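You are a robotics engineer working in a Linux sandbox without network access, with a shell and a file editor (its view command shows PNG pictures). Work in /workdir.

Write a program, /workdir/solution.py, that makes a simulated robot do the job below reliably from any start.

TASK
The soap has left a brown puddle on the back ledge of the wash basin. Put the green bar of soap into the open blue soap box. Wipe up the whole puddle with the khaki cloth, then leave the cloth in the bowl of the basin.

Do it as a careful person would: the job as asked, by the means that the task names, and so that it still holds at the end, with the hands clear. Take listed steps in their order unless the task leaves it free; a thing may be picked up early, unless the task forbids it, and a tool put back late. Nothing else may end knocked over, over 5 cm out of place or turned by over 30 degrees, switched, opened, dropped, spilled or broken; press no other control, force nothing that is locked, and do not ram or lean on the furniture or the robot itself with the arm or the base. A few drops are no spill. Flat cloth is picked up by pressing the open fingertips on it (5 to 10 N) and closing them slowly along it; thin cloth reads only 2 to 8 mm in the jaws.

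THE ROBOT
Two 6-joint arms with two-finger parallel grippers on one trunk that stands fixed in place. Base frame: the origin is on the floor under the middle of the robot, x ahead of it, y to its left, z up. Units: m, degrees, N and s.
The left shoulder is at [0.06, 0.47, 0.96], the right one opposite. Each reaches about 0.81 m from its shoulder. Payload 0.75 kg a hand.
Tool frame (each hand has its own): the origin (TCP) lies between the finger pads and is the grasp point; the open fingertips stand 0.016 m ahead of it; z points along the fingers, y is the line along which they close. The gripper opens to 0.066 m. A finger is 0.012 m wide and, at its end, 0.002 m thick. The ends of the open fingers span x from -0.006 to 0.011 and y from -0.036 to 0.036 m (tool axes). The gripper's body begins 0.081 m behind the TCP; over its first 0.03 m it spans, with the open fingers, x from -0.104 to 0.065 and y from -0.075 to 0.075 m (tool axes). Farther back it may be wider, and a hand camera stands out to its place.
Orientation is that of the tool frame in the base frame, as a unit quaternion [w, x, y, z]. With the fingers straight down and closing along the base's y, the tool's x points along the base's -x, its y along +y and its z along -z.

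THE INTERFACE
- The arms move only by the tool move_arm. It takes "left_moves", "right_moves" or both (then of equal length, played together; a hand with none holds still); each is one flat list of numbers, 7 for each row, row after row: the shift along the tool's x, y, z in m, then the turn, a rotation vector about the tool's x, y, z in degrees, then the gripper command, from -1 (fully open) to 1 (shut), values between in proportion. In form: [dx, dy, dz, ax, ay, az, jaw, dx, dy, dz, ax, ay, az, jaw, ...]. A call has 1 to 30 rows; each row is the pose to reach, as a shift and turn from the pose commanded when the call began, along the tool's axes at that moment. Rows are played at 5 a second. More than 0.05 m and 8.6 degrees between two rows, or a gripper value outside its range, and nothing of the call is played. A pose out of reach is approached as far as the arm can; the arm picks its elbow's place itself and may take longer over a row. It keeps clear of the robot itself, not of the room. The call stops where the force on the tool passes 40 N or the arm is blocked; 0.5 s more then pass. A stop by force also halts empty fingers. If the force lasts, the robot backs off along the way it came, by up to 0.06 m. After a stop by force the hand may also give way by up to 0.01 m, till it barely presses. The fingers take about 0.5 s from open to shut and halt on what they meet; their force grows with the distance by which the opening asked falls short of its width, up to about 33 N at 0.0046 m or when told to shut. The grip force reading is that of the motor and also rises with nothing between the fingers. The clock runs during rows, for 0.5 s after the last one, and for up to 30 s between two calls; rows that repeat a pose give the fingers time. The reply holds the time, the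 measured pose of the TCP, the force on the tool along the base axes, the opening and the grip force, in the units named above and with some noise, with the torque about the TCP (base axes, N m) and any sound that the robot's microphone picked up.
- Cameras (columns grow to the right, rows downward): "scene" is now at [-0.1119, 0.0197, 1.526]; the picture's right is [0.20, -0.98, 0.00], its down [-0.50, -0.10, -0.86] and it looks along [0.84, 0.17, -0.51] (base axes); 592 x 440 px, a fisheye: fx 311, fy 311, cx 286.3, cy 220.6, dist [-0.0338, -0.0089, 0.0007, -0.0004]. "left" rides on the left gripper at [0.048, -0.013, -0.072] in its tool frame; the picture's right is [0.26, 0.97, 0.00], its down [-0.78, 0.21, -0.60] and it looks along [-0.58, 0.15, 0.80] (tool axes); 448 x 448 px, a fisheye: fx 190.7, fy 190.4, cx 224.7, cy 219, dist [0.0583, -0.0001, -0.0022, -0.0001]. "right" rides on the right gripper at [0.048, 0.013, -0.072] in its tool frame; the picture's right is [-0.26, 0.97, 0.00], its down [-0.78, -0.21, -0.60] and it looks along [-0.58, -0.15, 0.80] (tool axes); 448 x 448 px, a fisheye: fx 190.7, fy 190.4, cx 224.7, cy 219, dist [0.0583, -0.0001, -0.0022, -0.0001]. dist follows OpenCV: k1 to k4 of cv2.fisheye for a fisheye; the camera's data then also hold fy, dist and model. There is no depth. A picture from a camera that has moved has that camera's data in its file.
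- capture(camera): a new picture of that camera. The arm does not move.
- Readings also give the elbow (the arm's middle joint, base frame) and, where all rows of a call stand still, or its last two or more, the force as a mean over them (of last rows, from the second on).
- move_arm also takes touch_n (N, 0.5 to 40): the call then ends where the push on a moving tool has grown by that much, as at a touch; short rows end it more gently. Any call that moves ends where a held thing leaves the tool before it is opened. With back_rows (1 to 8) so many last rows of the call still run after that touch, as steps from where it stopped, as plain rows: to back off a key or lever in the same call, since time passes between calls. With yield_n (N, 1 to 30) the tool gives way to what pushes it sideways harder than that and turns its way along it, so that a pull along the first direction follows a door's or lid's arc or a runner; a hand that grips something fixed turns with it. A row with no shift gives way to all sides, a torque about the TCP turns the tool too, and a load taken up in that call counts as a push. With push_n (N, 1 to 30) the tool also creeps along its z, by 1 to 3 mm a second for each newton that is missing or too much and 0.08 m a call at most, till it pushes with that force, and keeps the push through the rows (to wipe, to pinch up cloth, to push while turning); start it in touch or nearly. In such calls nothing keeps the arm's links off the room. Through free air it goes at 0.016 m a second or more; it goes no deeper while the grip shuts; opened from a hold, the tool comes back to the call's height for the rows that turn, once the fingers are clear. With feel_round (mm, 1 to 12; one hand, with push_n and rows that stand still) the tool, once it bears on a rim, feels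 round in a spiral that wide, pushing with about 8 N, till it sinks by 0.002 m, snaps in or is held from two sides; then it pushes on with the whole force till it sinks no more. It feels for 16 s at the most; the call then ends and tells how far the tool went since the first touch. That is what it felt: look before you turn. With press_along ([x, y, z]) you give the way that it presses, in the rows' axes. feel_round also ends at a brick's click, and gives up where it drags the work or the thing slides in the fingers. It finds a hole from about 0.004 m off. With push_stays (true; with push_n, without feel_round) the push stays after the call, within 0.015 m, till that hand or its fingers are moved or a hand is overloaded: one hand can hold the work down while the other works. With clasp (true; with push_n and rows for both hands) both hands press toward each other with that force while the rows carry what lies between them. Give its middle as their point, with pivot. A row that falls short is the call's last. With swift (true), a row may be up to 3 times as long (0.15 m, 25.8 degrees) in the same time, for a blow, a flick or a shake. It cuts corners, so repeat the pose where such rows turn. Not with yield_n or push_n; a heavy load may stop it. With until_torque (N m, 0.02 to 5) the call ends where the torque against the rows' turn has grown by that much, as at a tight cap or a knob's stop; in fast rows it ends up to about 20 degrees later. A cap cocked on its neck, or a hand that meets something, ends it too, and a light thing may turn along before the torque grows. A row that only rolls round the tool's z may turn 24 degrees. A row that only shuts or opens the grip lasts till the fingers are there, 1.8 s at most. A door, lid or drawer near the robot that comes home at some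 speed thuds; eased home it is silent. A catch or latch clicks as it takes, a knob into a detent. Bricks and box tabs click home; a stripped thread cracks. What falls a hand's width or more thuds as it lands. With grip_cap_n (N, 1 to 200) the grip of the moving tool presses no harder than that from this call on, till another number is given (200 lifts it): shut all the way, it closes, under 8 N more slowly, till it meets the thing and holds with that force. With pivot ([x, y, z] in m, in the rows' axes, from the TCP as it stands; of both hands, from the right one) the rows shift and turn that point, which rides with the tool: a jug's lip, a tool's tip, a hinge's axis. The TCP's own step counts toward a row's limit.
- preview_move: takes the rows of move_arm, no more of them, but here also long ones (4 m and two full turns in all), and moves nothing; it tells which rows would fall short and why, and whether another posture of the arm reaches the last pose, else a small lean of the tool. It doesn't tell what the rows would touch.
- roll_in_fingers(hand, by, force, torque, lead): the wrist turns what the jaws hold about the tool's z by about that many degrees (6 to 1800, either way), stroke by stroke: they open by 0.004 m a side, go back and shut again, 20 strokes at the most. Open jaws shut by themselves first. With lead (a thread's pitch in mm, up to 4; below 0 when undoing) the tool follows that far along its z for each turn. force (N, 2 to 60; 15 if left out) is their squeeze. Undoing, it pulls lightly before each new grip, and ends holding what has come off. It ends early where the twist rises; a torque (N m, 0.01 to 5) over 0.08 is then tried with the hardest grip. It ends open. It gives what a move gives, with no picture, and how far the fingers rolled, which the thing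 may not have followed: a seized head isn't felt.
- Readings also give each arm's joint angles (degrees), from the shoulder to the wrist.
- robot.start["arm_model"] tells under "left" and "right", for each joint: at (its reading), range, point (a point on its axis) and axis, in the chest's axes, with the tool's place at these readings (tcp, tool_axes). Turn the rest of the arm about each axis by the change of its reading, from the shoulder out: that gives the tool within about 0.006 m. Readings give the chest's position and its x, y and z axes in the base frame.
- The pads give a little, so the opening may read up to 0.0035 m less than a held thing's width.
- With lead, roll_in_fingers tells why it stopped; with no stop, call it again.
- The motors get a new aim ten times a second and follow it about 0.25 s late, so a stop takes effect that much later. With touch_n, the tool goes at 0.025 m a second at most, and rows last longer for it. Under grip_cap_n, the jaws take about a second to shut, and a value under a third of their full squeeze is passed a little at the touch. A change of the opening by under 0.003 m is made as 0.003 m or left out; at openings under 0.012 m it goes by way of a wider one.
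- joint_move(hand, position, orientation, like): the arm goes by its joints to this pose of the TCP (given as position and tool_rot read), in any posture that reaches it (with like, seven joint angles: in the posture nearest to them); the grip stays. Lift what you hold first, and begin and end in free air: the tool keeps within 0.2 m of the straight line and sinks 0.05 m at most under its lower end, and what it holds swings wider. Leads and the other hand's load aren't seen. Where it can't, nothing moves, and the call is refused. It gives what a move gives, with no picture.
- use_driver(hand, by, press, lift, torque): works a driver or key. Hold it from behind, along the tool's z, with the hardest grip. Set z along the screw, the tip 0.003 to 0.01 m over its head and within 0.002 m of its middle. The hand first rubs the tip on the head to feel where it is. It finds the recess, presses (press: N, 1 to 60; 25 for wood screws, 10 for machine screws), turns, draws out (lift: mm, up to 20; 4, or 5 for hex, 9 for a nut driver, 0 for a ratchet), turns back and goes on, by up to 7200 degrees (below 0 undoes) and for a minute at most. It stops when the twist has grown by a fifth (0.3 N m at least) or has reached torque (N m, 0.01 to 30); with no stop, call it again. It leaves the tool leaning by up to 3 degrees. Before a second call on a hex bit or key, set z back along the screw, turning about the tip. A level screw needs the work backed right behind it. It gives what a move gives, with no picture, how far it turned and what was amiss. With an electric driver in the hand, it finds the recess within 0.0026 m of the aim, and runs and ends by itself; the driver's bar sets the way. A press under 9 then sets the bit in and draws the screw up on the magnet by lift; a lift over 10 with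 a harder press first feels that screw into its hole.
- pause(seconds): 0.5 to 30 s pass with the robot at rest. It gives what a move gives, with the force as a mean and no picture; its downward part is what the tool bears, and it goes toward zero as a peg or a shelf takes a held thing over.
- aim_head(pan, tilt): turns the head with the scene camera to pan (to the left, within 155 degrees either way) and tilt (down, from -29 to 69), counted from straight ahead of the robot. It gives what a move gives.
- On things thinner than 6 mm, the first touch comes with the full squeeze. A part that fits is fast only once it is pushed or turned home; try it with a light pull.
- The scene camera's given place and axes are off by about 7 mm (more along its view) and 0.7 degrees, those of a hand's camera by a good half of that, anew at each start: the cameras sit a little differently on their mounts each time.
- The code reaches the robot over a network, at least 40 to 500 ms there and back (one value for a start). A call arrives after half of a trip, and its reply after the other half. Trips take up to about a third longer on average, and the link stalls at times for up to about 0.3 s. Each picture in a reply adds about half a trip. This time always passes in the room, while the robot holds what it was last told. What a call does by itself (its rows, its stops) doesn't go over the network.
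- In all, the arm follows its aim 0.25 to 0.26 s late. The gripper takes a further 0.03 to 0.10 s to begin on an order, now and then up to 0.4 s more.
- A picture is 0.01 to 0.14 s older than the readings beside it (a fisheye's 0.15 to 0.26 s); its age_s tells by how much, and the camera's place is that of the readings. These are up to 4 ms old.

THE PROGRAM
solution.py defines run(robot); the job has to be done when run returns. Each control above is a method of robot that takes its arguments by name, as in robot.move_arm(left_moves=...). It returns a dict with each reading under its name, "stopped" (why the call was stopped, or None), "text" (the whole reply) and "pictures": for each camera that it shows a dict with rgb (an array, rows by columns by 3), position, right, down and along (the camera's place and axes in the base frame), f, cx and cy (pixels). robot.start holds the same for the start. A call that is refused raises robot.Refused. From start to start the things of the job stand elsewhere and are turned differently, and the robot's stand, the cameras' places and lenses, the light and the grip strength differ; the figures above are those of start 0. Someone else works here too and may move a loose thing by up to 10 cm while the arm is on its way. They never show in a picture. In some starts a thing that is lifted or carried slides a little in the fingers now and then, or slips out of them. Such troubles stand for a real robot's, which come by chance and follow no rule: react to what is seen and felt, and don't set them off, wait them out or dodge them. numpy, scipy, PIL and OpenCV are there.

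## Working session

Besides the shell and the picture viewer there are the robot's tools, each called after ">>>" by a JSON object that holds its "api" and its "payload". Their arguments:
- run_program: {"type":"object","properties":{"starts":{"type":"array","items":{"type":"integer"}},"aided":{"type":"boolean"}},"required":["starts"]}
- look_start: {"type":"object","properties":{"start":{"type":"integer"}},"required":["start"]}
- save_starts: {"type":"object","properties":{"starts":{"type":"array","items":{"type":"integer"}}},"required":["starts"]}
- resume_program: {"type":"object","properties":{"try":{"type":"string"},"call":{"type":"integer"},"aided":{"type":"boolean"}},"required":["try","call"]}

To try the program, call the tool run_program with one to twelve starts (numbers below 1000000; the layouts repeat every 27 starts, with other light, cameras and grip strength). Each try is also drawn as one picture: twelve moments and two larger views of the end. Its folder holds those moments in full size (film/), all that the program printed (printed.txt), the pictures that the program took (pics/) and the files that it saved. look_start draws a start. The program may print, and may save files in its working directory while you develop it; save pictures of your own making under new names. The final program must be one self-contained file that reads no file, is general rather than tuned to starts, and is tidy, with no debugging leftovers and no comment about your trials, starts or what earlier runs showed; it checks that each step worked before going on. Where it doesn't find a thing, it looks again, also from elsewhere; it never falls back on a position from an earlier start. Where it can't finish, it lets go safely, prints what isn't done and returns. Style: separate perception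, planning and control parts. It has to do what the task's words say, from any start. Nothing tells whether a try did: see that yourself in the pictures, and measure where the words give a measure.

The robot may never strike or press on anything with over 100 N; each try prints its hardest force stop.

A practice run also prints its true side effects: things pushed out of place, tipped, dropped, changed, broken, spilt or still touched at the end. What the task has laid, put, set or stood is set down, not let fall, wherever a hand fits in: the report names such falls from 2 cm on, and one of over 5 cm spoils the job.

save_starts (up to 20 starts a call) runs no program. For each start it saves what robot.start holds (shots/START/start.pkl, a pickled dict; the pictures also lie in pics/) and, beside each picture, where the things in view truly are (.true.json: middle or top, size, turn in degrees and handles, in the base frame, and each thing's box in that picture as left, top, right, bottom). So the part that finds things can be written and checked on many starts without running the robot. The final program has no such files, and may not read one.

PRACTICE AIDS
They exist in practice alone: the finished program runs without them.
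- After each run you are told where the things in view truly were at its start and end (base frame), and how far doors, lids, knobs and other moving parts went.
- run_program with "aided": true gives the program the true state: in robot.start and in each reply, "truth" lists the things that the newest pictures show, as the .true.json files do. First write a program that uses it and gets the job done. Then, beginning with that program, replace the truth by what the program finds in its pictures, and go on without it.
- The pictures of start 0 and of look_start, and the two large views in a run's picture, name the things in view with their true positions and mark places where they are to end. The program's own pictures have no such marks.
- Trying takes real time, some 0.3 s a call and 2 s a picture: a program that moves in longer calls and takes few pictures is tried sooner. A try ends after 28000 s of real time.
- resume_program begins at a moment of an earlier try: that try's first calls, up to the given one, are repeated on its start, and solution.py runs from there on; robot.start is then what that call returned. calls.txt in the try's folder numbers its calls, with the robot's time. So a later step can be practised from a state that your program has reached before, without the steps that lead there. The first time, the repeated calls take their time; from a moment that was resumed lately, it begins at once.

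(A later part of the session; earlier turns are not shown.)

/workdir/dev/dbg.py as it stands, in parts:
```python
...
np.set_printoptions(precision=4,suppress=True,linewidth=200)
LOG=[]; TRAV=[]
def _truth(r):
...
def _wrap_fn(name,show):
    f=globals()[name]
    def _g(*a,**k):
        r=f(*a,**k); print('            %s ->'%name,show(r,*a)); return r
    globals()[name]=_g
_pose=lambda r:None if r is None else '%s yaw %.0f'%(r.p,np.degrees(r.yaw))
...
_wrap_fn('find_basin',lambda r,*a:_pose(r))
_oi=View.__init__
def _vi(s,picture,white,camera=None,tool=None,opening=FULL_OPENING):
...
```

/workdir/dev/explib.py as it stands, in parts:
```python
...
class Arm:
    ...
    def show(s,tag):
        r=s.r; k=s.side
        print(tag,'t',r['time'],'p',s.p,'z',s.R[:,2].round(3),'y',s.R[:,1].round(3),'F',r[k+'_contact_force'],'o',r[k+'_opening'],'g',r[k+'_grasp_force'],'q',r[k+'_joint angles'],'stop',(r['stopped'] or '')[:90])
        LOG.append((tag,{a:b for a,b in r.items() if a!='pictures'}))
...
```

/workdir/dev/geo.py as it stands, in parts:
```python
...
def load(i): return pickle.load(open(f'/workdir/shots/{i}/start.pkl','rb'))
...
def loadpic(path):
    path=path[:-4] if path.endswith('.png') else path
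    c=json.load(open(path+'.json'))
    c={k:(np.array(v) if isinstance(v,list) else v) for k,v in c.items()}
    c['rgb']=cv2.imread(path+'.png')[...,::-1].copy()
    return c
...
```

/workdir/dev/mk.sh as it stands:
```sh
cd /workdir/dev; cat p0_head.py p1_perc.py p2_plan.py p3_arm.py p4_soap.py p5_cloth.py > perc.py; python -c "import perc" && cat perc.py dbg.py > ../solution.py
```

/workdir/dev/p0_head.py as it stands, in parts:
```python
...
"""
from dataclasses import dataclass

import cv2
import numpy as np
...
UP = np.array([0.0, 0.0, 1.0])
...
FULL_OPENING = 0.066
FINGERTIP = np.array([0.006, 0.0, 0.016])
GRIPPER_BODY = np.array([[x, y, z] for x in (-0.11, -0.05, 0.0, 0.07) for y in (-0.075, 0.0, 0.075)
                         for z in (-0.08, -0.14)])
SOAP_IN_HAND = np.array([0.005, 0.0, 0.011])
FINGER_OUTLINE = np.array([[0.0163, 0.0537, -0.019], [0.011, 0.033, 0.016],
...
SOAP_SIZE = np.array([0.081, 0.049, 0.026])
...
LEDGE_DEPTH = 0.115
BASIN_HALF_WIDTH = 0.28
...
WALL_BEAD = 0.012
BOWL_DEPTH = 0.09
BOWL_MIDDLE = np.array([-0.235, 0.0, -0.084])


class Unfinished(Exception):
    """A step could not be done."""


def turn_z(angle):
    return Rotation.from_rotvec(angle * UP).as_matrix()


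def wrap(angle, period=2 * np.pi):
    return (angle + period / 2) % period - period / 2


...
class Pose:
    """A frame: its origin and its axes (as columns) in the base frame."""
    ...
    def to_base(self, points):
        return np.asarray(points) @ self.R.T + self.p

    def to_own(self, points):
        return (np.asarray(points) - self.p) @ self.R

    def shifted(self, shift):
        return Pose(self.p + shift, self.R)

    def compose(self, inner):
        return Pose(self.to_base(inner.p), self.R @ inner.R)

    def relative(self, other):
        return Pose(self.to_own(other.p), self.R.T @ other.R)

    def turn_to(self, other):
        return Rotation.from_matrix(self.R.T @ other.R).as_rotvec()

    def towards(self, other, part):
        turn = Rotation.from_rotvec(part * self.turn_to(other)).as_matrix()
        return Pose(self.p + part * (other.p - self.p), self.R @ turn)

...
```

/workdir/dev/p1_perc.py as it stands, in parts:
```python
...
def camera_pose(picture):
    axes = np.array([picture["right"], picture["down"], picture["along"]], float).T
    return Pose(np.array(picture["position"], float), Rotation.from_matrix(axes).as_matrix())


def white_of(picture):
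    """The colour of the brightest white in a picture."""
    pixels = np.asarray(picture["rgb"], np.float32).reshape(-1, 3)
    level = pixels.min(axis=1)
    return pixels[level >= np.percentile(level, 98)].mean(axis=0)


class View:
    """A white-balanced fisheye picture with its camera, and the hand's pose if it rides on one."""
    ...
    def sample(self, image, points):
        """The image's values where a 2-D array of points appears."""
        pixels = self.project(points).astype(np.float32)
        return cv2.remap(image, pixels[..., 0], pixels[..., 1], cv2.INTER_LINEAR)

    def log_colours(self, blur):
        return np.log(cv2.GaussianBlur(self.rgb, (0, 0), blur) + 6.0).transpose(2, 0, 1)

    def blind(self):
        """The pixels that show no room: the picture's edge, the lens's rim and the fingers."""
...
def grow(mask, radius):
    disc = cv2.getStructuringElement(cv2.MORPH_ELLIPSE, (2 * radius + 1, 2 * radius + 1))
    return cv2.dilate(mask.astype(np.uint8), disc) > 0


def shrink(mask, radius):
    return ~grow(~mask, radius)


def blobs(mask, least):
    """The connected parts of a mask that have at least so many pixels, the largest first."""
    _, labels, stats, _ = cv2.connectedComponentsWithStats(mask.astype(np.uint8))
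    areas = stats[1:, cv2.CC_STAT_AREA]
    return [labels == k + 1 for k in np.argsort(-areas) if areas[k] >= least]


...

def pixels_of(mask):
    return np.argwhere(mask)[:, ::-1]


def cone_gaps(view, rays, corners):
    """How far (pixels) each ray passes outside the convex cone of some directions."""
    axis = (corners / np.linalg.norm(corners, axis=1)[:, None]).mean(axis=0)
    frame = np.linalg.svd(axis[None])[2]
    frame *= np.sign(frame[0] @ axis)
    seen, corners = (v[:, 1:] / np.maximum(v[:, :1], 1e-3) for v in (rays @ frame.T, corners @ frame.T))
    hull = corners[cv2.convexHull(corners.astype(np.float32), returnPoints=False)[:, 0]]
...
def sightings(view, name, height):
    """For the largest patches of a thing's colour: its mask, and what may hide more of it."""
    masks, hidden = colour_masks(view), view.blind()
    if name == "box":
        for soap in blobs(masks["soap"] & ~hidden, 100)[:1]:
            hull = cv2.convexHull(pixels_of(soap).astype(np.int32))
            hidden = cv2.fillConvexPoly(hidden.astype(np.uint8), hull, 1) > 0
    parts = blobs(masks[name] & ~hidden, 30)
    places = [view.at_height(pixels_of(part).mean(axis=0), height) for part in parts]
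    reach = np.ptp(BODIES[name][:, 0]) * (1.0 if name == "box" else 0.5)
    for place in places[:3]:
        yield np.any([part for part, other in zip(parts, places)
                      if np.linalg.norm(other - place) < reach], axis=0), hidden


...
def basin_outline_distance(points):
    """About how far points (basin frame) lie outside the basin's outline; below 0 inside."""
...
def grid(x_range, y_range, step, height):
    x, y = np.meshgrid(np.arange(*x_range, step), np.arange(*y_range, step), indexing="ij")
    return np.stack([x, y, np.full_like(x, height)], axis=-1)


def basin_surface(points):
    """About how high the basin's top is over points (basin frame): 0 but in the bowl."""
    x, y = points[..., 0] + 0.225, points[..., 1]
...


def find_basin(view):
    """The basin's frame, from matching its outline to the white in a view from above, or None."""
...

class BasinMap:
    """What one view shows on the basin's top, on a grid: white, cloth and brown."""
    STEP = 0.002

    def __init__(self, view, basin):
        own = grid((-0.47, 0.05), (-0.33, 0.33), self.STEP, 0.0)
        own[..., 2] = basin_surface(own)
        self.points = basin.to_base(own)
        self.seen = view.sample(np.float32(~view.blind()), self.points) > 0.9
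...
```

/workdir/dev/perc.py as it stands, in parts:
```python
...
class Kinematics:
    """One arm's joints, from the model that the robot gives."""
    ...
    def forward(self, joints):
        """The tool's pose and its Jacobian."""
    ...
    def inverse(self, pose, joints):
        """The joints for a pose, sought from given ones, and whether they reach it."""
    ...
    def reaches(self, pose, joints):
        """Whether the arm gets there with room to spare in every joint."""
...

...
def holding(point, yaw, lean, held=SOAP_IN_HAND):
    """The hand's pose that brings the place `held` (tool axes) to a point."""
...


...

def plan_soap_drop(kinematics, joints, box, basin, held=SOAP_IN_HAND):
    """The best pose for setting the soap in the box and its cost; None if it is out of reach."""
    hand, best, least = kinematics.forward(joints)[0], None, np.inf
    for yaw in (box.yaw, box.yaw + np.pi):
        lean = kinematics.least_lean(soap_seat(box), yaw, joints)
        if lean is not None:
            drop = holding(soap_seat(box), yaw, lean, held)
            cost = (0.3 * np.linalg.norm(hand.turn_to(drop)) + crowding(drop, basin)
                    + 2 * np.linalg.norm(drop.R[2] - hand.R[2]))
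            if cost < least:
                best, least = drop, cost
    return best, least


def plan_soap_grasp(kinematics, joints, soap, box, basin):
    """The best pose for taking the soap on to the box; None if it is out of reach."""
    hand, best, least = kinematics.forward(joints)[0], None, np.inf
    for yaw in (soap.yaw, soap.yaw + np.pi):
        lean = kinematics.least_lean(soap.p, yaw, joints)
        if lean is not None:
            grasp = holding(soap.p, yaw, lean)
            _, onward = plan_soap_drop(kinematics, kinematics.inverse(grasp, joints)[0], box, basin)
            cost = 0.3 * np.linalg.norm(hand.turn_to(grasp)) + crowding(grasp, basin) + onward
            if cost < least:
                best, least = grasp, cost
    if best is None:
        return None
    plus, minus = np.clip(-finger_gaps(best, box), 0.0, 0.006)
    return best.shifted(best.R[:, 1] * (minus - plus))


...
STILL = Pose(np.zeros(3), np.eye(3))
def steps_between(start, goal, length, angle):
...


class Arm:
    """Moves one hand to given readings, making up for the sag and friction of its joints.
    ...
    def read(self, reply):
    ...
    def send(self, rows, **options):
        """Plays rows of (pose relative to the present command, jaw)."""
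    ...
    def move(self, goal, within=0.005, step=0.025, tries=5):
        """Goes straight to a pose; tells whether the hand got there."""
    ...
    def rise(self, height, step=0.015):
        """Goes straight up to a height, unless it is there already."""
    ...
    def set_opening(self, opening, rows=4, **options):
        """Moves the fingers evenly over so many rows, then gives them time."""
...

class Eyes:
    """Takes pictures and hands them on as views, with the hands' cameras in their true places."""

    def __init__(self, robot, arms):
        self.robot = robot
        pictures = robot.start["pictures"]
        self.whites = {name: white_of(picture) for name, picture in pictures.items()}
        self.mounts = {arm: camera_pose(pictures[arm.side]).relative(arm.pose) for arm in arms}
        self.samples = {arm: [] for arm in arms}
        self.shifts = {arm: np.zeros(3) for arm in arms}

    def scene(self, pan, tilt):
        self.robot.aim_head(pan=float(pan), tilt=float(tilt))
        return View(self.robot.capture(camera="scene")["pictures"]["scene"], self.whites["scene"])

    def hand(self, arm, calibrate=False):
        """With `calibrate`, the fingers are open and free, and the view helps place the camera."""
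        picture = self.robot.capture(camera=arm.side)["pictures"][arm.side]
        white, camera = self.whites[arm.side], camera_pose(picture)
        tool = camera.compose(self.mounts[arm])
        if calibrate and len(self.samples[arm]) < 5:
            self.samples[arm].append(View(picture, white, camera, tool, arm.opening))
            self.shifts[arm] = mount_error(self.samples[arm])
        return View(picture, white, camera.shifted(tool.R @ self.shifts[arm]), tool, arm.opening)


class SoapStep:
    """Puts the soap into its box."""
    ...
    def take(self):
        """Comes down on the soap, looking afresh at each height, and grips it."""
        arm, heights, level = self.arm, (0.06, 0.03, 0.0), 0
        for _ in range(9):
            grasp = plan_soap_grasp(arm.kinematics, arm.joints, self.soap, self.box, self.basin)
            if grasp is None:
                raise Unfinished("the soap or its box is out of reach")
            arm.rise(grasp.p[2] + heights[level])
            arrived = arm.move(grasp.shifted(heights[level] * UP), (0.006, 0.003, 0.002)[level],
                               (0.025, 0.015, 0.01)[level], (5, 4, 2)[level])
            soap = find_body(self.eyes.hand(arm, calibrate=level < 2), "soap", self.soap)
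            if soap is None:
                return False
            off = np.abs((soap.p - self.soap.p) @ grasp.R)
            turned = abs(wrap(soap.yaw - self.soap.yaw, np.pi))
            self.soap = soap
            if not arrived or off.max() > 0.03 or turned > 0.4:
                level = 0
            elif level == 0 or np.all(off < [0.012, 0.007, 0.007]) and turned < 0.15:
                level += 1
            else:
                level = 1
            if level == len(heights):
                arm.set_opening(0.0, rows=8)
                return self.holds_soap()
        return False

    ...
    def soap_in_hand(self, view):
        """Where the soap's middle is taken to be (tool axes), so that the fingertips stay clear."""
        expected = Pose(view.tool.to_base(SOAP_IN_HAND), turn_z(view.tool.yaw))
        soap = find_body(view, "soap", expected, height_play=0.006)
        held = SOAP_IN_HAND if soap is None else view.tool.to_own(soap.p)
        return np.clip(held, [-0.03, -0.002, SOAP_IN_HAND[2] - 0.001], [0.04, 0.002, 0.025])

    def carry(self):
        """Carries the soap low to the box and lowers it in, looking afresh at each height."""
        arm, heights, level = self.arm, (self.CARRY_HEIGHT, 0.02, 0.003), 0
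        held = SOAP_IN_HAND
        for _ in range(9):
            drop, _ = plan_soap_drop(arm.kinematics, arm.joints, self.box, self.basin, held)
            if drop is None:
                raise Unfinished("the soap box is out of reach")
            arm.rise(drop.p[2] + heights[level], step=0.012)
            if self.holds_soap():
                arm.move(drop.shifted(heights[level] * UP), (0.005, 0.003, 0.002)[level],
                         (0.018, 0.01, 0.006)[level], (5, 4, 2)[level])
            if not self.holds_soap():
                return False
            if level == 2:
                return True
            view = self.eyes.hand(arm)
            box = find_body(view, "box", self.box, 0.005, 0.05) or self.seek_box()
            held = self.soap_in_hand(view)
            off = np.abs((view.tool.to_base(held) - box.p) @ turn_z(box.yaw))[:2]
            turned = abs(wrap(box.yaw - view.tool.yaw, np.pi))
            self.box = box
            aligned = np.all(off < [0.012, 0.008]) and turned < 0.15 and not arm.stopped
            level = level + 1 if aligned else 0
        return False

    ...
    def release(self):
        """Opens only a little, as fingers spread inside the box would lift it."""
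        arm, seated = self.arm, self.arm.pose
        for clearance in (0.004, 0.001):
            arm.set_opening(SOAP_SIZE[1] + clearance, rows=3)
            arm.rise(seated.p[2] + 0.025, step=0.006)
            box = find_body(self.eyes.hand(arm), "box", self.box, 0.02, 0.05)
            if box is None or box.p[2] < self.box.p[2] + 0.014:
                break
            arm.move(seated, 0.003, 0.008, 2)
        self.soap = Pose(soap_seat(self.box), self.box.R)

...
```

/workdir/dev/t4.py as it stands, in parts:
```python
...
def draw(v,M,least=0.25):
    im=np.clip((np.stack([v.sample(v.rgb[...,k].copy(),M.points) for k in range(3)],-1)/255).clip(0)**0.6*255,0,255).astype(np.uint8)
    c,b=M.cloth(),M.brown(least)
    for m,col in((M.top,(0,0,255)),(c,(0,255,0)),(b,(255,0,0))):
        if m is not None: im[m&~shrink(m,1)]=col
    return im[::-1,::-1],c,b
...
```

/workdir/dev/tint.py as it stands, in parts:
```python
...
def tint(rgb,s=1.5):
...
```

```bash
cd /workdir/dev; python - <<'E'
s=open('p1_perc.py').read()
a=s.index('class BasinMap')
s=s[:a]+'''def white_ends(white, seen, places):
    """Where white gives way along the first axis, among rising `places`; None if not in view."""
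    count = seen.sum(axis=1)
    share = np.where(count > 25, (white & seen).sum(axis=1) / np.maximum(count, 1), np.nan)
    drop = np.nan_to_num(share[:-10] - share[10:])
    weight = np.maximum(drop - 0.7 * drop.max(), 0.0)
    return np.average(places[5:-5], weights=weight) if drop.max() > 0.25 else None


class BasinMap:
    """What one view shows on the basin's top, on a grid of cells."""
    STEP = 0.002

    def __init__(self, view, basin):
        self.basin, self.own = basin, grid((-0.47, 0.07), (-0.34, 0.34), self.STEP, 0.0)
        self.own[..., 2] = basin_surface(self.own)
        self.points = basin.to_base(self.own)
        self.seen = view.sample(np.float32(~view.blind()), self.points) > 0.9
        red, green, blue = (view.sample(colour, self.points) for colour in view.log_colours(0.7))
        outside = basin_outline_distance(self.own)
        inner = self.seen & (outside < -0.02) if np.any(self.seen & (outside < -0.02)) else outside < 0
        bright = inner & (blue >= np.percentile(blue[inner], 75))
        red, green, blue = (colour - np.median(colour[bright]) for colour in (red, green, blue))
        self.tint, self.olive, self.light = red - blue, 2 * green - red - blue, red
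        self.white = self.seen & (np.abs(self.tint) < 0.18) & (blue > -0.7)

        x, y = self.own[:, 0, 0], self.own[0, :, 1]
        back = np.ix_(x > -0.06, np.abs(y) < BASIN_HALF_WIDTH - 0.02)
        side = np.ix_(np.abs(x + 0.14) < 0.11, y > BASIN_HALF_WIDTH - 0.06)
        self.back_edge = white_ends(self.white[back], self.seen[back], x[back[0][:, 0]])
        self.left_edge = white_ends(self.white[side].T, self.seen[side].T, y[side[1][0]])
        within = (outside < 0.04) & (self.own[..., 0] < (self.back_edge or 0.0))
        porcelain = blobs(grow(shrink(self.white & within, 2), 2), 250)
        self.top = self.seen & filled_hull(np.any(porcelain, axis=0)) if porcelain else self.white

    def aligned_basin(self):
        """The basin's frame, shifted to the edges that the view shows."""
        shift = [0.0 if edge is None else edge - due for edge, due in
                 ((self.back_edge, WALL_BEAD), (self.left_edge, BASIN_HALF_WIDTH), (None, 0.0))]
        return self.basin.shifted(self.basin.R @ shift)

    def cloth(self):
        """The cloth's cells, or None."""
        khaki = grow(shrink(self.top & (self.tint > 0.25) & (self.olive > 0.11), 1), 1)
        patches = blobs(grow(shrink(shrink(grow(khaki, 4), 4), 5), 5), 350)
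        return patches[0] if patches else None

    def bare(self):
        """The cells that show the porcelain, clean or stained."""
        return shrink(self.top & (self.light > -0.7) & (self.olive < 0.1), 2)

    def puddle(self):
        """The cells of the largest brown patch with white round it, or None."""
        brown = self.bare() & (self.tint > 0.22) & (self.light > -0.5)
        for patch in blobs(grow(shrink(brown, 2), 2), 100):
            around = grow(patch, 6) & ~grow(patch, 3) & self.seen
            if around.any() and self.white[around].mean() > 0.4:
                return patch
        return None

    def stains(self, low, high):
        """Of a rectangle on the ledge (basin frame): the part in view and the brown area (m2)."""
        area = np.all((self.own[..., :2] > low) & (self.own[..., :2] < high), axis=-1)
        bare = self.bare()
        around = grow(area, 20) & bare
        clean = min(np.percentile(self.tint[around], 30), 0.06) if around.any() else 0.0
        brown = grow(shrink(area & bare & (self.tint > clean + 0.09), 1), 1)
        return bare[area].mean(), brown.sum() * self.STEP ** 2
'''
s=s.replace('''def pixels_of(mask):
    return np.argwhere(mask)[:, ::-1]


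''','')
s=s.replace('''def blobs(mask, least):''','''def pixels_of(mask):
    return np.argwhere(mask)[:, ::-1]


def filled_hull(mask):
    hull = cv2.convexHull(pixels_of(mask).astype(np.int32))
    return cv2.fillConvexPoly(np.zeros(mask.shape, np.uint8), hull, 1) > 0


def blobs(mask, least):''')
s=s.replace('''            hull = cv2.convexHull(pixels_of(soap).astype(np.int32))
            hidden = cv2.fillConvexPoly(hidden.astype(np.uint8), hull, 1) > 0
''','''            hidden = hidden | filled_hull(soap)
''')
open('p1_perc.py','w').write(s)

s=open('p0_head.py').read()
a=s.index('FINGERTIP = '); b=s.index('SOAP_IN_HAND')
s=s[:a]+'''FINGERTIP = np.array([0.011, 0.0, 0.016])
GRIPPER_BODY = np.array([[x, y, z] for x in np.linspace(-0.106, 0.065, 7)
                         for y in np.linspace(-0.075, 0.075, 5) for z in (-0.081, -0.108, -0.135)])
FINGER_BACKS = np.array([[x, side * (0.036 + 0.5 * back), 0.016 - back] for x in (-0.012, 0.016)
                         for side in (1, -1) for back in (0.0, 0.025, 0.05, 0.075)])
'''+s[b:]
s=s.replace('SOAP_IN_HAND = np.array([0.005, 0.0, 0.011])','SOAP_IN_HAND = np.array([0.005, 0.0, 0.0095])\nPINCH_OPENING = 0.058')
s=s.replace('''BOWL_MIDDLE = np.array([-0.235, 0.0, -0.084])
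''','''BOWL_MIDDLE = np.array([-0.235, 0.0, -0.084])
BOWL_FLOOR = np.array([0.17, 0.22])
SHELF_EDGE = np.array([-0.125, 0.0, 0.25])
# The tap's body, spout and lever, each as a rod: one end, the other end, the radius.
TAP = [([-0.05, 0.0, 0.0], [-0.05, 0.0, 0.12], 0.026),
       ([-0.05, 0.0, 0.055], [-0.152, 0.0, 0.068], 0.021),
       ([-0.05, 0.0, 0.13], [-0.105, 0.0, 0.135], 0.014)]
''')
open('p0_head.py','w').write(s)

s=open('p2_plan.py').read()
s=s.replace('''def plan_soap_drop(kinematics, joints, box, basin, held=SOAP_IN_HAND):''','''def yaw_choices(thing, hand, free):
    """The hand's two yaws along a thing; unless it is free to turn, only the nearer one."""
    near = hand.yaw + np.pi + wrap(thing.yaw - hand.yaw, np.pi)
    return (near, near + np.pi) if free else (near,)


def plan_soap_drop(kinematics, joints, box, basin, held=SOAP_IN_HAND, free=True):''')
s=s.replace("for yaw in (box.yaw, box.yaw + np.pi):","for yaw in yaw_choices(box, hand, free):")
s=s.replace("def plan_soap_grasp(kinematics, joints, soap, box, basin):","def plan_soap_grasp(kinematics, joints, soap, box, basin, free):")
s=s.replace("for yaw in (soap.yaw, soap.yaw + np.pi):","for yaw in yaw_choices(soap, hand, free):")
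s+='''

def over_basin(basin, tips, yaw, lean):
    """The pose with the fingertips at a point (basin frame), leaning along its yaw (degrees)."""
    yaw = basin.yaw + np.radians(yaw)
    return holding(basin.to_base(tips), yaw, np.radians(lean) * turn_z(yaw)[:, 0], FINGERTIP)


def clearance(basin, places, axes):
    """How far the hand stays from the tap, wall, shelf and rim, at each of several TCP places."""
    cloud = np.vstack([GRIPPER_BODY, FINGER_BACKS]) @ axes.T
    points = basin.to_own(np.asarray(places)[..., None, :] + cloud)
    gaps = np.minimum(-points[..., 0], (SHELF_EDGE - points)[..., ::2].max(axis=-1) + 0.01)
    for first, last, radius in TAP:
        rod, offset = np.subtract(last, first), points - first
        along = np.clip(offset @ rod / (rod @ rod), 0.0, 1.0)
        gaps = np.minimum(gaps, np.linalg.norm(offset - along[..., None] * rod, axis=-1) - radius)
    body = points[..., :len(GRIPPER_BODY), :]
    over_rim = np.maximum(body[..., 2] - basin_surface(body), basin_outline_distance(body))
    return np.minimum(gaps.min(axis=-1), over_rim.min(axis=-1))


def plan_route(basin, start, goal):
    """The poses on a way to the goal: straight if that is clear, else round the tap's front."""
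    way = [start.towards(goal, part) for part in np.linspace(0.0, 1.0, 15)]
    gaps = [clearance(basin, pose.p, pose.R) for pose in way]
    tips = basin.to_own([pose.to_base(FINGERTIP) for pose in way])
    heights = tips[:, 2] - basin_surface(tips)
    if all(min(values) > min(values[0], values[-1], 0.025) - 0.005 for values in (gaps, heights)):
        return [goal]
    corners = [basin.to_own(pose.p) for pose in (start, goal)]
    corners = [basin.to_base([min(x, -0.26), y, max(z, 0.05)]) for x, y, z in corners]
    return [Pose(corners[0], start.R), Pose(corners[1], goal.R), goal]


def plan_pinch(kinematics, joints, chart, cloth):
    """The pose with both fingertips on the cloth where the hand is clearest; None if there is none."""
    basin, hand = chart.basin, kinematics.forward(joints)[0]
    inset = cv2.distanceTransform(cloth.astype(np.uint8), cv2.DIST_L2, 5) * chart.STEP
    cells = np.argwhere((inset > 0.006)[::2, ::2]) * 2
    spots = chart.own[cells[:, 0], cells[:, 1]]
    slope = np.ptp([basin_surface(spots + [x, y, 0.0]) for x in (-0.022, 0.01) for y in (-0.03, 0.03)], axis=0)
    merit = (np.minimum(inset[cells[:, 0], cells[:, 1]], 0.02) - 0.7 * slope
             - 0.12 * np.linalg.norm(spots - chart.own[cloth].mean(axis=0), axis=1))
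    options = []
    for yaw in (-5, 12, 35, 65, -30):
        across = turn_z(np.radians(yaw))[:2, 1] * (PINCH_OPENING / 2 + 0.002) / chart.STEP
        margin = np.min([map_coordinates(inset, (cells + side * across).T, order=1) for side in (1, -1)], axis=0)
        for lean in (34, 15):
            pose = over_basin(basin, np.zeros(3), yaw, lean)
            places = pose.p + spots @ basin.R.T
            gaps = clearance(basin, places, pose.R)
            score = (merit + 2 * np.minimum(margin, 0.008) + np.minimum(gaps, 0.035)
                     - 0.008 * np.linalg.norm(hand.turn_to(pose)))
            k = np.argmax(np.where(gaps > 0.004, score, -1.0))
            if gaps[k] > 0.004:
                options.append((score[k], Pose(places[k], pose.R)))
    options.sort(key=lambda option: -option[0])
    return next((pose for _, pose in options if kinematics.reaches(pose, joints)), None)


def plan_strokes(low, high, passes):
    """Fingertip places (basin frame) for wiping to and fro over a rectangle on the ledge."""
    start, end = low[1] - 0.025, min(high[1] + 0.008, BASIN_HALF_WIDTH - 0.028)
    middle, half = (low[0] + high[0]) / 2, (high[0] - low[0]) / 2
    places = []
    for lane in np.resize([0.2, 0.7, -0.15], passes):
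        x = np.clip(middle + lane * half, -LEDGE_DEPTH + 0.02, -0.05)
        places += [[x, start, 0.0], [x, end, 0.0]]
    return np.array(places + [[places[-1][0], start, 0.0]])


def lies_in_bowl(points):
    """Whether cloth that covers these points (basin frame) lies on the bowl's floor."""
    middle = points.mean(axis=0) - BOWL_MIDDLE
    return np.all(np.abs(middle[:2]) < 0.4 * BOWL_FLOOR) and np.mean(points[:, 2] < -0.01) > 0.9
'''
open('p2_plan.py','w').write(s)

s=open('p4_soap.py').read()
s=s.replace("self.soap, self.box, self.basin)\n            if grasp","self.soap, self.box, self.basin,\n                                    free=level == 0)\n            if grasp")
s=s.replace("self.box, self.basin, held)","self.box, self.basin, held,\n                                     free=level == 0)")
s=s.replace("(0.006, 0.003, 0.002)[level]","(0.008, 0.004, 0.003)[level]").replace("(0.005, 0.003, 0.002)[level]","(0.006, 0.004, 0.003)[level]")
s=s.replace("SOAP_IN_HAND[2] - 0.001]","0.0125]").replace("for clearance in (0.004, 0.001):\n            arm.set_opening(SOAP_SIZE[1] + clearance","for spare in (0.003, 0.0):\n            arm.set_opening(SOAP_SIZE[1] + spare")
open('p4_soap.py','w').write(s)
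E
cat > p5_cloth.py <<'E'


class ClothStep:
    """Wipes up the puddle and leaves the cloth in the bowl."""
    TRIES = 7
    HOVER = 0.032

    def __init__(self, arm, eyes, basin):
        self.arm, self.eyes, self.basin = arm, eyes, basin
        self.spill, self.wiped = None, False

    def run(self):
        self.find_puddle()
        for _ in range(self.TRIES):
            if not self.holds_cloth():
                chart, cloth = self.find_cloth()
                if self.wiped and lies_in_bowl(chart.own[cloth]):
                    return
                self.pinch(chart, cloth)
            if self.holds_cloth() and not self.wiped:
                self.wipe()
            if self.holds_cloth() and self.wiped:
                self.lay_in_bowl()
        raise Unfinished("the cloth is not in the bowl" if self.wiped else "the puddle is not wiped up")

    def go(self, goal, within=0.006, step=0.02):
        *corners, goal = plan_route(self.basin, self.arm.pose, goal)
        return (all(self.arm.move(corner, 0.015, step) for corner in corners)
                and self.arm.move(goal, within, step))

    def hover(self, x, y):
        """Holds the hand low over the ledge, where it stays under the shelf."""
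        return self.go(over_basin(self.basin, [x, y, self.HOVER], 8, 35))

    def chart(self, calibrate=False):
        return BasinMap(self.eyes.hand(self.arm, calibrate), self.basin)

    def overviews(self):
        """Charts of the whole basin: by the hand from two places, and by the head."""
        for y in (0.08, -0.06):
            self.go(over_basin(self.basin, [-0.3, y, 0.12], 10, 20), 0.015)
            yield self.chart()
            yield BasinMap(self.eyes.scene(*head_towards(self.basin.to_base(BOWL_MIDDLE))), self.basin)

    def find_puddle(self):
        """Finds the puddle from afar, then measures it and the ledge's edges from close by."""
        first = BasinMap(self.eyes.scene(*head_towards(self.basin.to_base(BOWL_MIDDLE))), self.basin)
        for far in chain([first], self.overviews()):
            puddle = far.puddle()
            if puddle is None:
                continue
            _, y, _ = far.own[puddle].mean(axis=0)
            self.hover(-LEDGE_DEPTH + 0.02, y - 0.03)
            view = self.eyes.hand(self.arm, calibrate=True)
            self.basin = BasinMap(view, self.basin).aligned_basin()
            near = BasinMap(view, self.basin)
            puddle = near.puddle()
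            if puddle is not None:
                self.spill = near.own[puddle][:, :2].min(axis=0), near.own[puddle][:, :2].max(axis=0)
                return
        raise Unfinished("the puddle was not found")

    def find_cloth(self):
        """A chart that shows the cloth, and its cells."""
        if self.arm.opening < PINCH_OPENING - 0.005:
            self.lift()
            self.arm.set_opening(PINCH_OPENING)
        for chart in chain([self.chart()], self.overviews()):
            cloth = chart.cloth()
            if cloth is not None and chart.seen[grow(cloth, 3) & ~cloth].mean() > 0.6:
                return chart, cloth
        raise Unfinished("the cloth was not found on the basin")

    def holds_cloth(self):
        return self.arm.jaw > 0.9 and 0.001 < self.arm.opening < 0.035

    def lift(self):
        tips = self.basin.to_own(self.arm.pose.to_base(FINGERTIP))
        self.arm.rise(self.arm.pose.p[2] + basin_surface(tips) + self.HOVER - tips[2], 0.01)

    def pinch(self, chart, cloth):
        """Comes over the cloth till it lies as last seen, presses on it and closes the fingers."""
        arm, pose = self.arm, None
        arm.set_opening(PINCH_OPENING, rows=1)
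        for _ in range(5):
            last, pose = pose, plan_pinch(arm.kinematics, arm.joints, chart, cloth)
            if pose is None:
                raise Unfinished("the hand finds no room at the cloth")
            if last and np.linalg.norm(pose.p - last.p) < 0.015 and np.allclose(pose.R, last.R):
                break
            self.go(pose.shifted(self.HOVER * UP), 0.004)
            chart = self.chart(calibrate=True)
            cloth = chart.cloth()
            if cloth is None:
                return
        arm.move(pose.shifted(0.018 * UP), 0.004, 0.01, 2)
        arm.move(pose.shifted(0.003 * UP), step=0.006, tries=1)
        arm.press([STILL] * 10, 7)
        arm.set_opening(0.0, rows=16, **arm.pressing(7))
        self.lift()

    def wipe(self):
        """Wipes to and fro with a steady push, then looks whether the ledge is clean."""
        arm, (low, high) = self.arm, self.spill
        poses = [over_basin(self.basin, place, 12, 36) for place in plan_strokes(low, high, 3)]
        if not (self.go(poses[0].shifted(0.02 * UP), 0.005, 0.015) and self.holds_cloth()):
            return
        arm.move(poses[0].shifted(0.002 * UP), step=0.006, tries=1)
        arm.press([STILL] * 5, 5)
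        for last, pose in zip(poses, poses[1:]):
            count = min(steps_between(last, pose, 0.01, 0.1), 29)
            arm.press([last.relative(last.towards(pose, (k + 1) / count)) for k in range(count)], 5)
            if arm.stopped or not self.holds_cloth():
                break
        self.lift()
        self.wiped = self.ledge_is_clean()

    def ledge_is_clean(self):
        """Looks at the puddle's place from beside it; from farther off if the cloth hides it."""
        low, high = self.spill
        for x, aside in ((0.0, 0.045), (-0.03, 0.055), (-0.09, 0.03)):
            self.hover((low[0] + high[0]) / 2 + x, low[1] - aside)
            in_view, brown = self.chart().stains(low - 0.008, high + 0.008)
            if in_view > 0.8 or brown > 0.5e-4:
                return brown <= 0.5e-4
        return False

    def lay_in_bowl(self):
        """Takes the cloth down along the bowl's side, sets it on the floor and lets go."""
        arm, floor = self.arm, BOWL_MIDDLE + [-0.01, 0.02, 0.0]
        for tips, yaw, lean in (([-0.17, 0.12, 0.01], 15, 32), (floor + [0.0, 0.03, 0.05], 25, 22),
                                (floor + [0.0, 0.0, 0.012], 25, 22)):
            if not (self.go(over_basin(self.basin, tips, yaw, lean), 0.008, 0.015) and self.holds_cloth()):
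                return
        arm.set_opening(FULL_OPENING, rows=6)
        arm.move(arm.pose.shifted(self.basin.R @ [-0.02, 0.0, 0.09]), 0.01, 0.012)


def run(robot):
    left, right = Arm(robot, "left"), Arm(robot, "right")
    eyes = Eyes(robot, (left, right))
    home = right.pose
    try:
        basin = find_basin(eyes.scene(-12, 45))
        SoapStep(left, eyes, basin).run()
        left.rise(0.95)
        left.move(Pose(np.array([0.33, 0.27, 1.0]), left.pose.R), 0.02)
        step = ClothStep(right, eyes, basin)
        step.run()
        step.go(home, 0.02)
        print("done")
    except Unfinished as trouble:
        print("Not done:", trouble)
E
python - <<'E'
s=open('/workdir/dev/p3_arm.py').read()
s=s.replace('''

class Eyes:''','''
    def pressing(self, force):
        """The options that keep the tool pushing straight down."""
        return {"push_n": force, "press_along": [float(part) for part in -self.pose.R[2]]}

    def press(self, steps, force):
        """Plays poses relative to the present command while the tool pushes down."""
        self.send([(pose, self.jaw) for pose in steps], **self.pressing(force))


def head_towards(point):
    """The head's pan and tilt (degrees) that bring a point near the middle of its picture."""
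    return np.degrees(np.arctan2(point[1], point[0] + 0.11)) + 15, 45


class Eyes:''')
open('/workdir/dev/p3_arm.py','w').write(s)
s=open('/workdir/dev/p0_head.py').read()
s=s.replace("from dataclasses import dataclass\n","from dataclasses import dataclass\nfrom itertools import chain\n")
open('/workdir/dev/p0_head.py','w').write(s)
s=open('/workdir/dev/dbg.py').read()
s=s.replace("LOG=[]; TRAV=[]","LOG=[]; _out=open('dbg.txt','w'); _print=print\ndef print(*a):\n    _print(*a,file=_out,flush=True)\n    if str(a[0]).lower().startswith(('not done','done')): _print(*a)")
s=s.replace("_oi=View.__init__",'''_wrap_fn('plan_pinch',lambda r,k,j,ch,cl:'%s z %s clear %.3f cloth %s %s %.0f'%(_pose(r),r.R[:,2].round(2),clearance(ch.basin,r.p,r.R),ch.points[cl].min(0)[:2],ch.points[cl].max(0)[:2],cl.sum()*0.04) if r else None)
_wrap_fn('plan_route',lambda r,b,s,g:'%d to %s clear %.3f'%(len(r),g.p,clearance(b,g.p,g.R)))
_wrap_fn('lies_in_bowl',lambda r,p:'%s %s'%(r,p.mean(0)))
def _wrap_m(cls,name,show):
    f=getattr(cls,name)
    def _g(*a,**k):
        r=f(*a,**k); print('            %s ->'%name,show(r,*a)); return r
    setattr(cls,name,_g)
_wrap_m(BasinMap,'aligned_basin',lambda r,s:'%s edges %s %s'%(_pose(r),s.back_edge,s.left_edge))
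_wrap_m(BasinMap,'puddle',lambda r,s:None if r is None else '%s %s'%(s.points[r].min(0)[:2],s.points[r].max(0)[:2]))
_wrap_m(BasinMap,'stains',lambda r,s,*a:'view %.2f brown %.2f cm2'%(r[0],r[1]*1e4))
_ob=BasinMap.__init__
def _bi(s,view,basin):
    _ob(s,view,basin); LOG[-1]['basin']=(basin.p,basin.R)
BasinMap.__init__=_bi
_oi=View.__init__''')
open('/workdir/dev/dbg.py','w').write(s)
s=open('/workdir/dev/t4.py').read()
s=s.replace("M.brown(least)","M.puddle()")
open('/workdir/dev/t4.py','w').write(s)
E
sh mk.sh; python t4.py | head -30
cat > t6.py <<'E'
import geo
from perc import *
from t4 import draw
np.set_printoptions(precision=3,suppress=True,linewidth=200)
s=geo.load(2); K=Kinematics(s,'right'); B=Pose(np.array([0.74,-0.347,0.85]),np.eye(3))
w=white_of(s['pictures']['right']); mount=camera_pose(s['pictures']['right']).relative(K.tool)
pic=geo.loadpic('../runs/005_start2/pics/007_right.png'); v=View(pic,w,tool=camera_pose(pic).compose(mount))
M=BasinMap(v,B); print(M.back_edge,M.left_edge); c=M.cloth(); p=M.puddle(); print(M.own[c].min(0),M.own[c].max(0),M.own[p].min(0),M.own[p].max(0))
import time; t=time.time(); P=plan_pinch(K,K.inverse(v.tool,K.at)[0],M,c); print(time.time()-t,P.p,P.R[:,2],clearance(B,P.p,P.R),clearance(B,P.p+0.032*UP,P.R))
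floor=BOWL_MIDDLE+[-0.01,0.02,0]
W=[over_basin(B,t,y,l) for t,y,l in [([-0.095,0.177,0.032],8,35)]+[(t,12,36) for t in plan_strokes(M.own[p].min(0),M.own[p].max(0),3)]+[([-0.084,0.127,0.032],8,35),([-0.114,0.117,0.032],8,35),([-0.17,0.12,0.01],15,32),(floor+[0,0.03,0.05],25,22),(floor+[0,0,0.012],25,22),(floor+[-0.02,0,0.1],25,22),([-0.3,0.08,0.12],10,20),([-0.3,-0.06,0.12],10,20)]]
for a,b in zip([K.tool]+W,W): print(b.p,'%.3f'%clearance(B,b.p,b.R),K.reaches(b,K.at),np.degrees(K.inverse(b,K.at)[0]).round(),len(plan_route(B,a,b)))
E
python t6.py
```

```text
 0 B [11. 16.] | [-47. 109.] 128        | [-68. 218.]  32        | [-54.  98.] 133        | [-85. 188.]  12       
 1 B [7. 4.] | [-51.  97.] 134        | [-72. 208.]  32        | [-60. 102.] 125        | none                  
 2 B [11. 10.] | [-49. 102.] 130        | [-67. 212.]  35        | [-63.  99.] 114        | none                  
 3 B [23.  7.] | [-38. 124.]  79        | [-58. 213.]  36        | [-59. 108.] 104        | [-87. 217.]  32       
 4 B [-19.  22.] | [-78. 135.]  76        | [-97. 221.]  30        | [-76. 110.] 129        | [-88. 217.]  30       
 5 B [-17.  -2.] | [-73.  89.] 131        | [-92. 197.]  31        | [-46.  85.] 153        | none                  
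 6 B [23. 16.] | [-38. 137.]  70        | [-56. 222.]  30        | [-55.  82.] 117        | [-82. 196.]  30       
 7 B [-7.  4.] | [-65.  96.] 125        | [-86. 204.]  35        | [-91.  91.]  63        | none                  
 8 B [ 2. -2.] | [-55.  92.] 136        | [-75. 203.]  34        | [-57. 100.]  81        | none                  
 9 B [-4. -2.] | [-65.  90.]  69        | [-82. 200.]  32        | [-72. 125.] 115        | [-93. 230.]  31       
10 B [-4.  4.] | [-62. 102.] 132        | [-84. 212.]  33        | [-66.  74.]  69        | none                  
11 B [-10.  16.] | [-67. 108.] 131        | [-85. 217.]  35        | [-72.  63.]  68        | none                  
12 B [-31.  16.] | [-92. 109.] 119        | [-111.  216.]  27      | [-77.  93.] 130        | none                  
13 B [20. -6.] | [-38.  88.] 134        | [-60. 200.]  32        | [-50.  60.] 121        | [-74. 173.]  29       
14 B [29. -2.] | [-30.  92.] 137        | [-53. 206.]  32        | [-78. 104.]  43        | none                  
15 B [22.  7.] | [-45.  98.] 104        | [-62. 211.]  37        | [-63. 102.] 104        | [-93. 212.]  32       
16 B [1. 7.] | [-58.  99.] 133        | [-76. 209.]  37        | [-101.   85.]  40      | none                  
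17 B [-10.  22.] | [-71. 128.]  81        | [-89. 218.]  31        | [-36. 113.] 158        | [-55. 230.]  39       
18 B [ 2. 25.] | [-59. 115.] 130        | [-78. 224.]  37        | [-43. 104.] 151        | [-69. 215.]  34       
19 no basin
20 B [ 7. 10.] | [-52. 105.] 133        | [-73. 215.]  36        | [-64. 106.] 121        | none                  
21 B [-7. -2.] | [-65.  93.] 130        | [-84. 202.]  36        | [-74. 111.] 128        | none                  
22 B [ 2. 13.] | [-55. 105.] 138        | [-75. 218.]  31        | [-61. 122.] 137        | none                  
23 B [ 2. -8.] | [-53. 103.]  88        | [-72. 195.]  37        | [-33. 128.] 153        | [-64. 240.]  37       
24 B [19.  4.] | [-40. 101.] 136        | [-64. 213.]  35        | [-65.  84.]  54        | none                  
25 B [26.  4.] | [-33.  93.] 138        | [-57. 206.]  35        | [-39. 107.] 142        | none                  
26 B [-26.   4.] | [-82.  99.] 122        | [-100.  205.]  29      | [-74.  80.]  62        | none                  
0.002804499907104425 0.2816399639964002
[-0.126  0.036 -0.014] [ 0.     0.158 -0.   ] [-0.112  0.172 -0.   ] [-0.058  0.238 -0.   ]
0.1530308723449707 [ 0.658 -0.227  0.869] [ 0.557 -0.049 -0.829] 0.022787193362049405 0.032870333228902315
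[ 0.645 -0.17   0.901] 0.037 True [ 31.  46.   0.  56. -18.  47.  32.] 3
[ 0.66  -0.2    0.869] 0.027 True [ 27.  46.   0.  62. -14.  38.  23.] 1
[ 0.66  -0.101  0.869] 0.027 True [ 35.  64.   0.  28. -16.  56.  29.] 1
[ 0.673 -0.2    0.869] 0.014 True [ 26.  49.   0.  56. -13.  40.  21.] 1
[ 0.673 -0.101  0.869] 0.014 False [ 35.  70.   0.  16. -15.  61.  26.] 1
[ 0.65  -0.2    0.869] 0.037 True [ 27.  44.   0.  65. -15.  36.  25.] 1
[ 0.65  -0.101  0.869] 0.037 True [ 36.  59.   0.  36. -18.  52.  31.] 1
[ 0.65  -0.2    0.869] 0.037 True [ 27.  44.   0.  65. -15.  36.  25.] 1
[ 0.656 -0.22   0.901] 0.025 True [ 26.  42.   0.  62. -15.  43.  26.] 1
[ 0.626 -0.23   0.901] 0.023 True [ 26.  36.   0.  75. -17.  37.  29.] 1
[ 0.571 -0.227  0.879] 0.030 True [ 28.  29.   0.  89. -13.  31.  22.] 1
[ 0.499 -0.295  0.835] 0.008 True [ 21.  22.   0. 108.   3.  28.  -6.] 1
[ 0.499 -0.325  0.797] -0.003 True [ 17.  26.   0. 111.   8.  21. -15.] 3
[ 0.479 -0.325  0.885] 0.053 True [ 18.  12.   0. 112.   5.  34. -11.] 1
[ 0.445 -0.266  0.989] 0.096 True [ 31.   4.   0. 101.  -8.  56.  25.] 1
[ 0.445 -0.406  0.989] 0.096 True [  9.  -5.   0. 112.   0.  53.  -1.] 1
```

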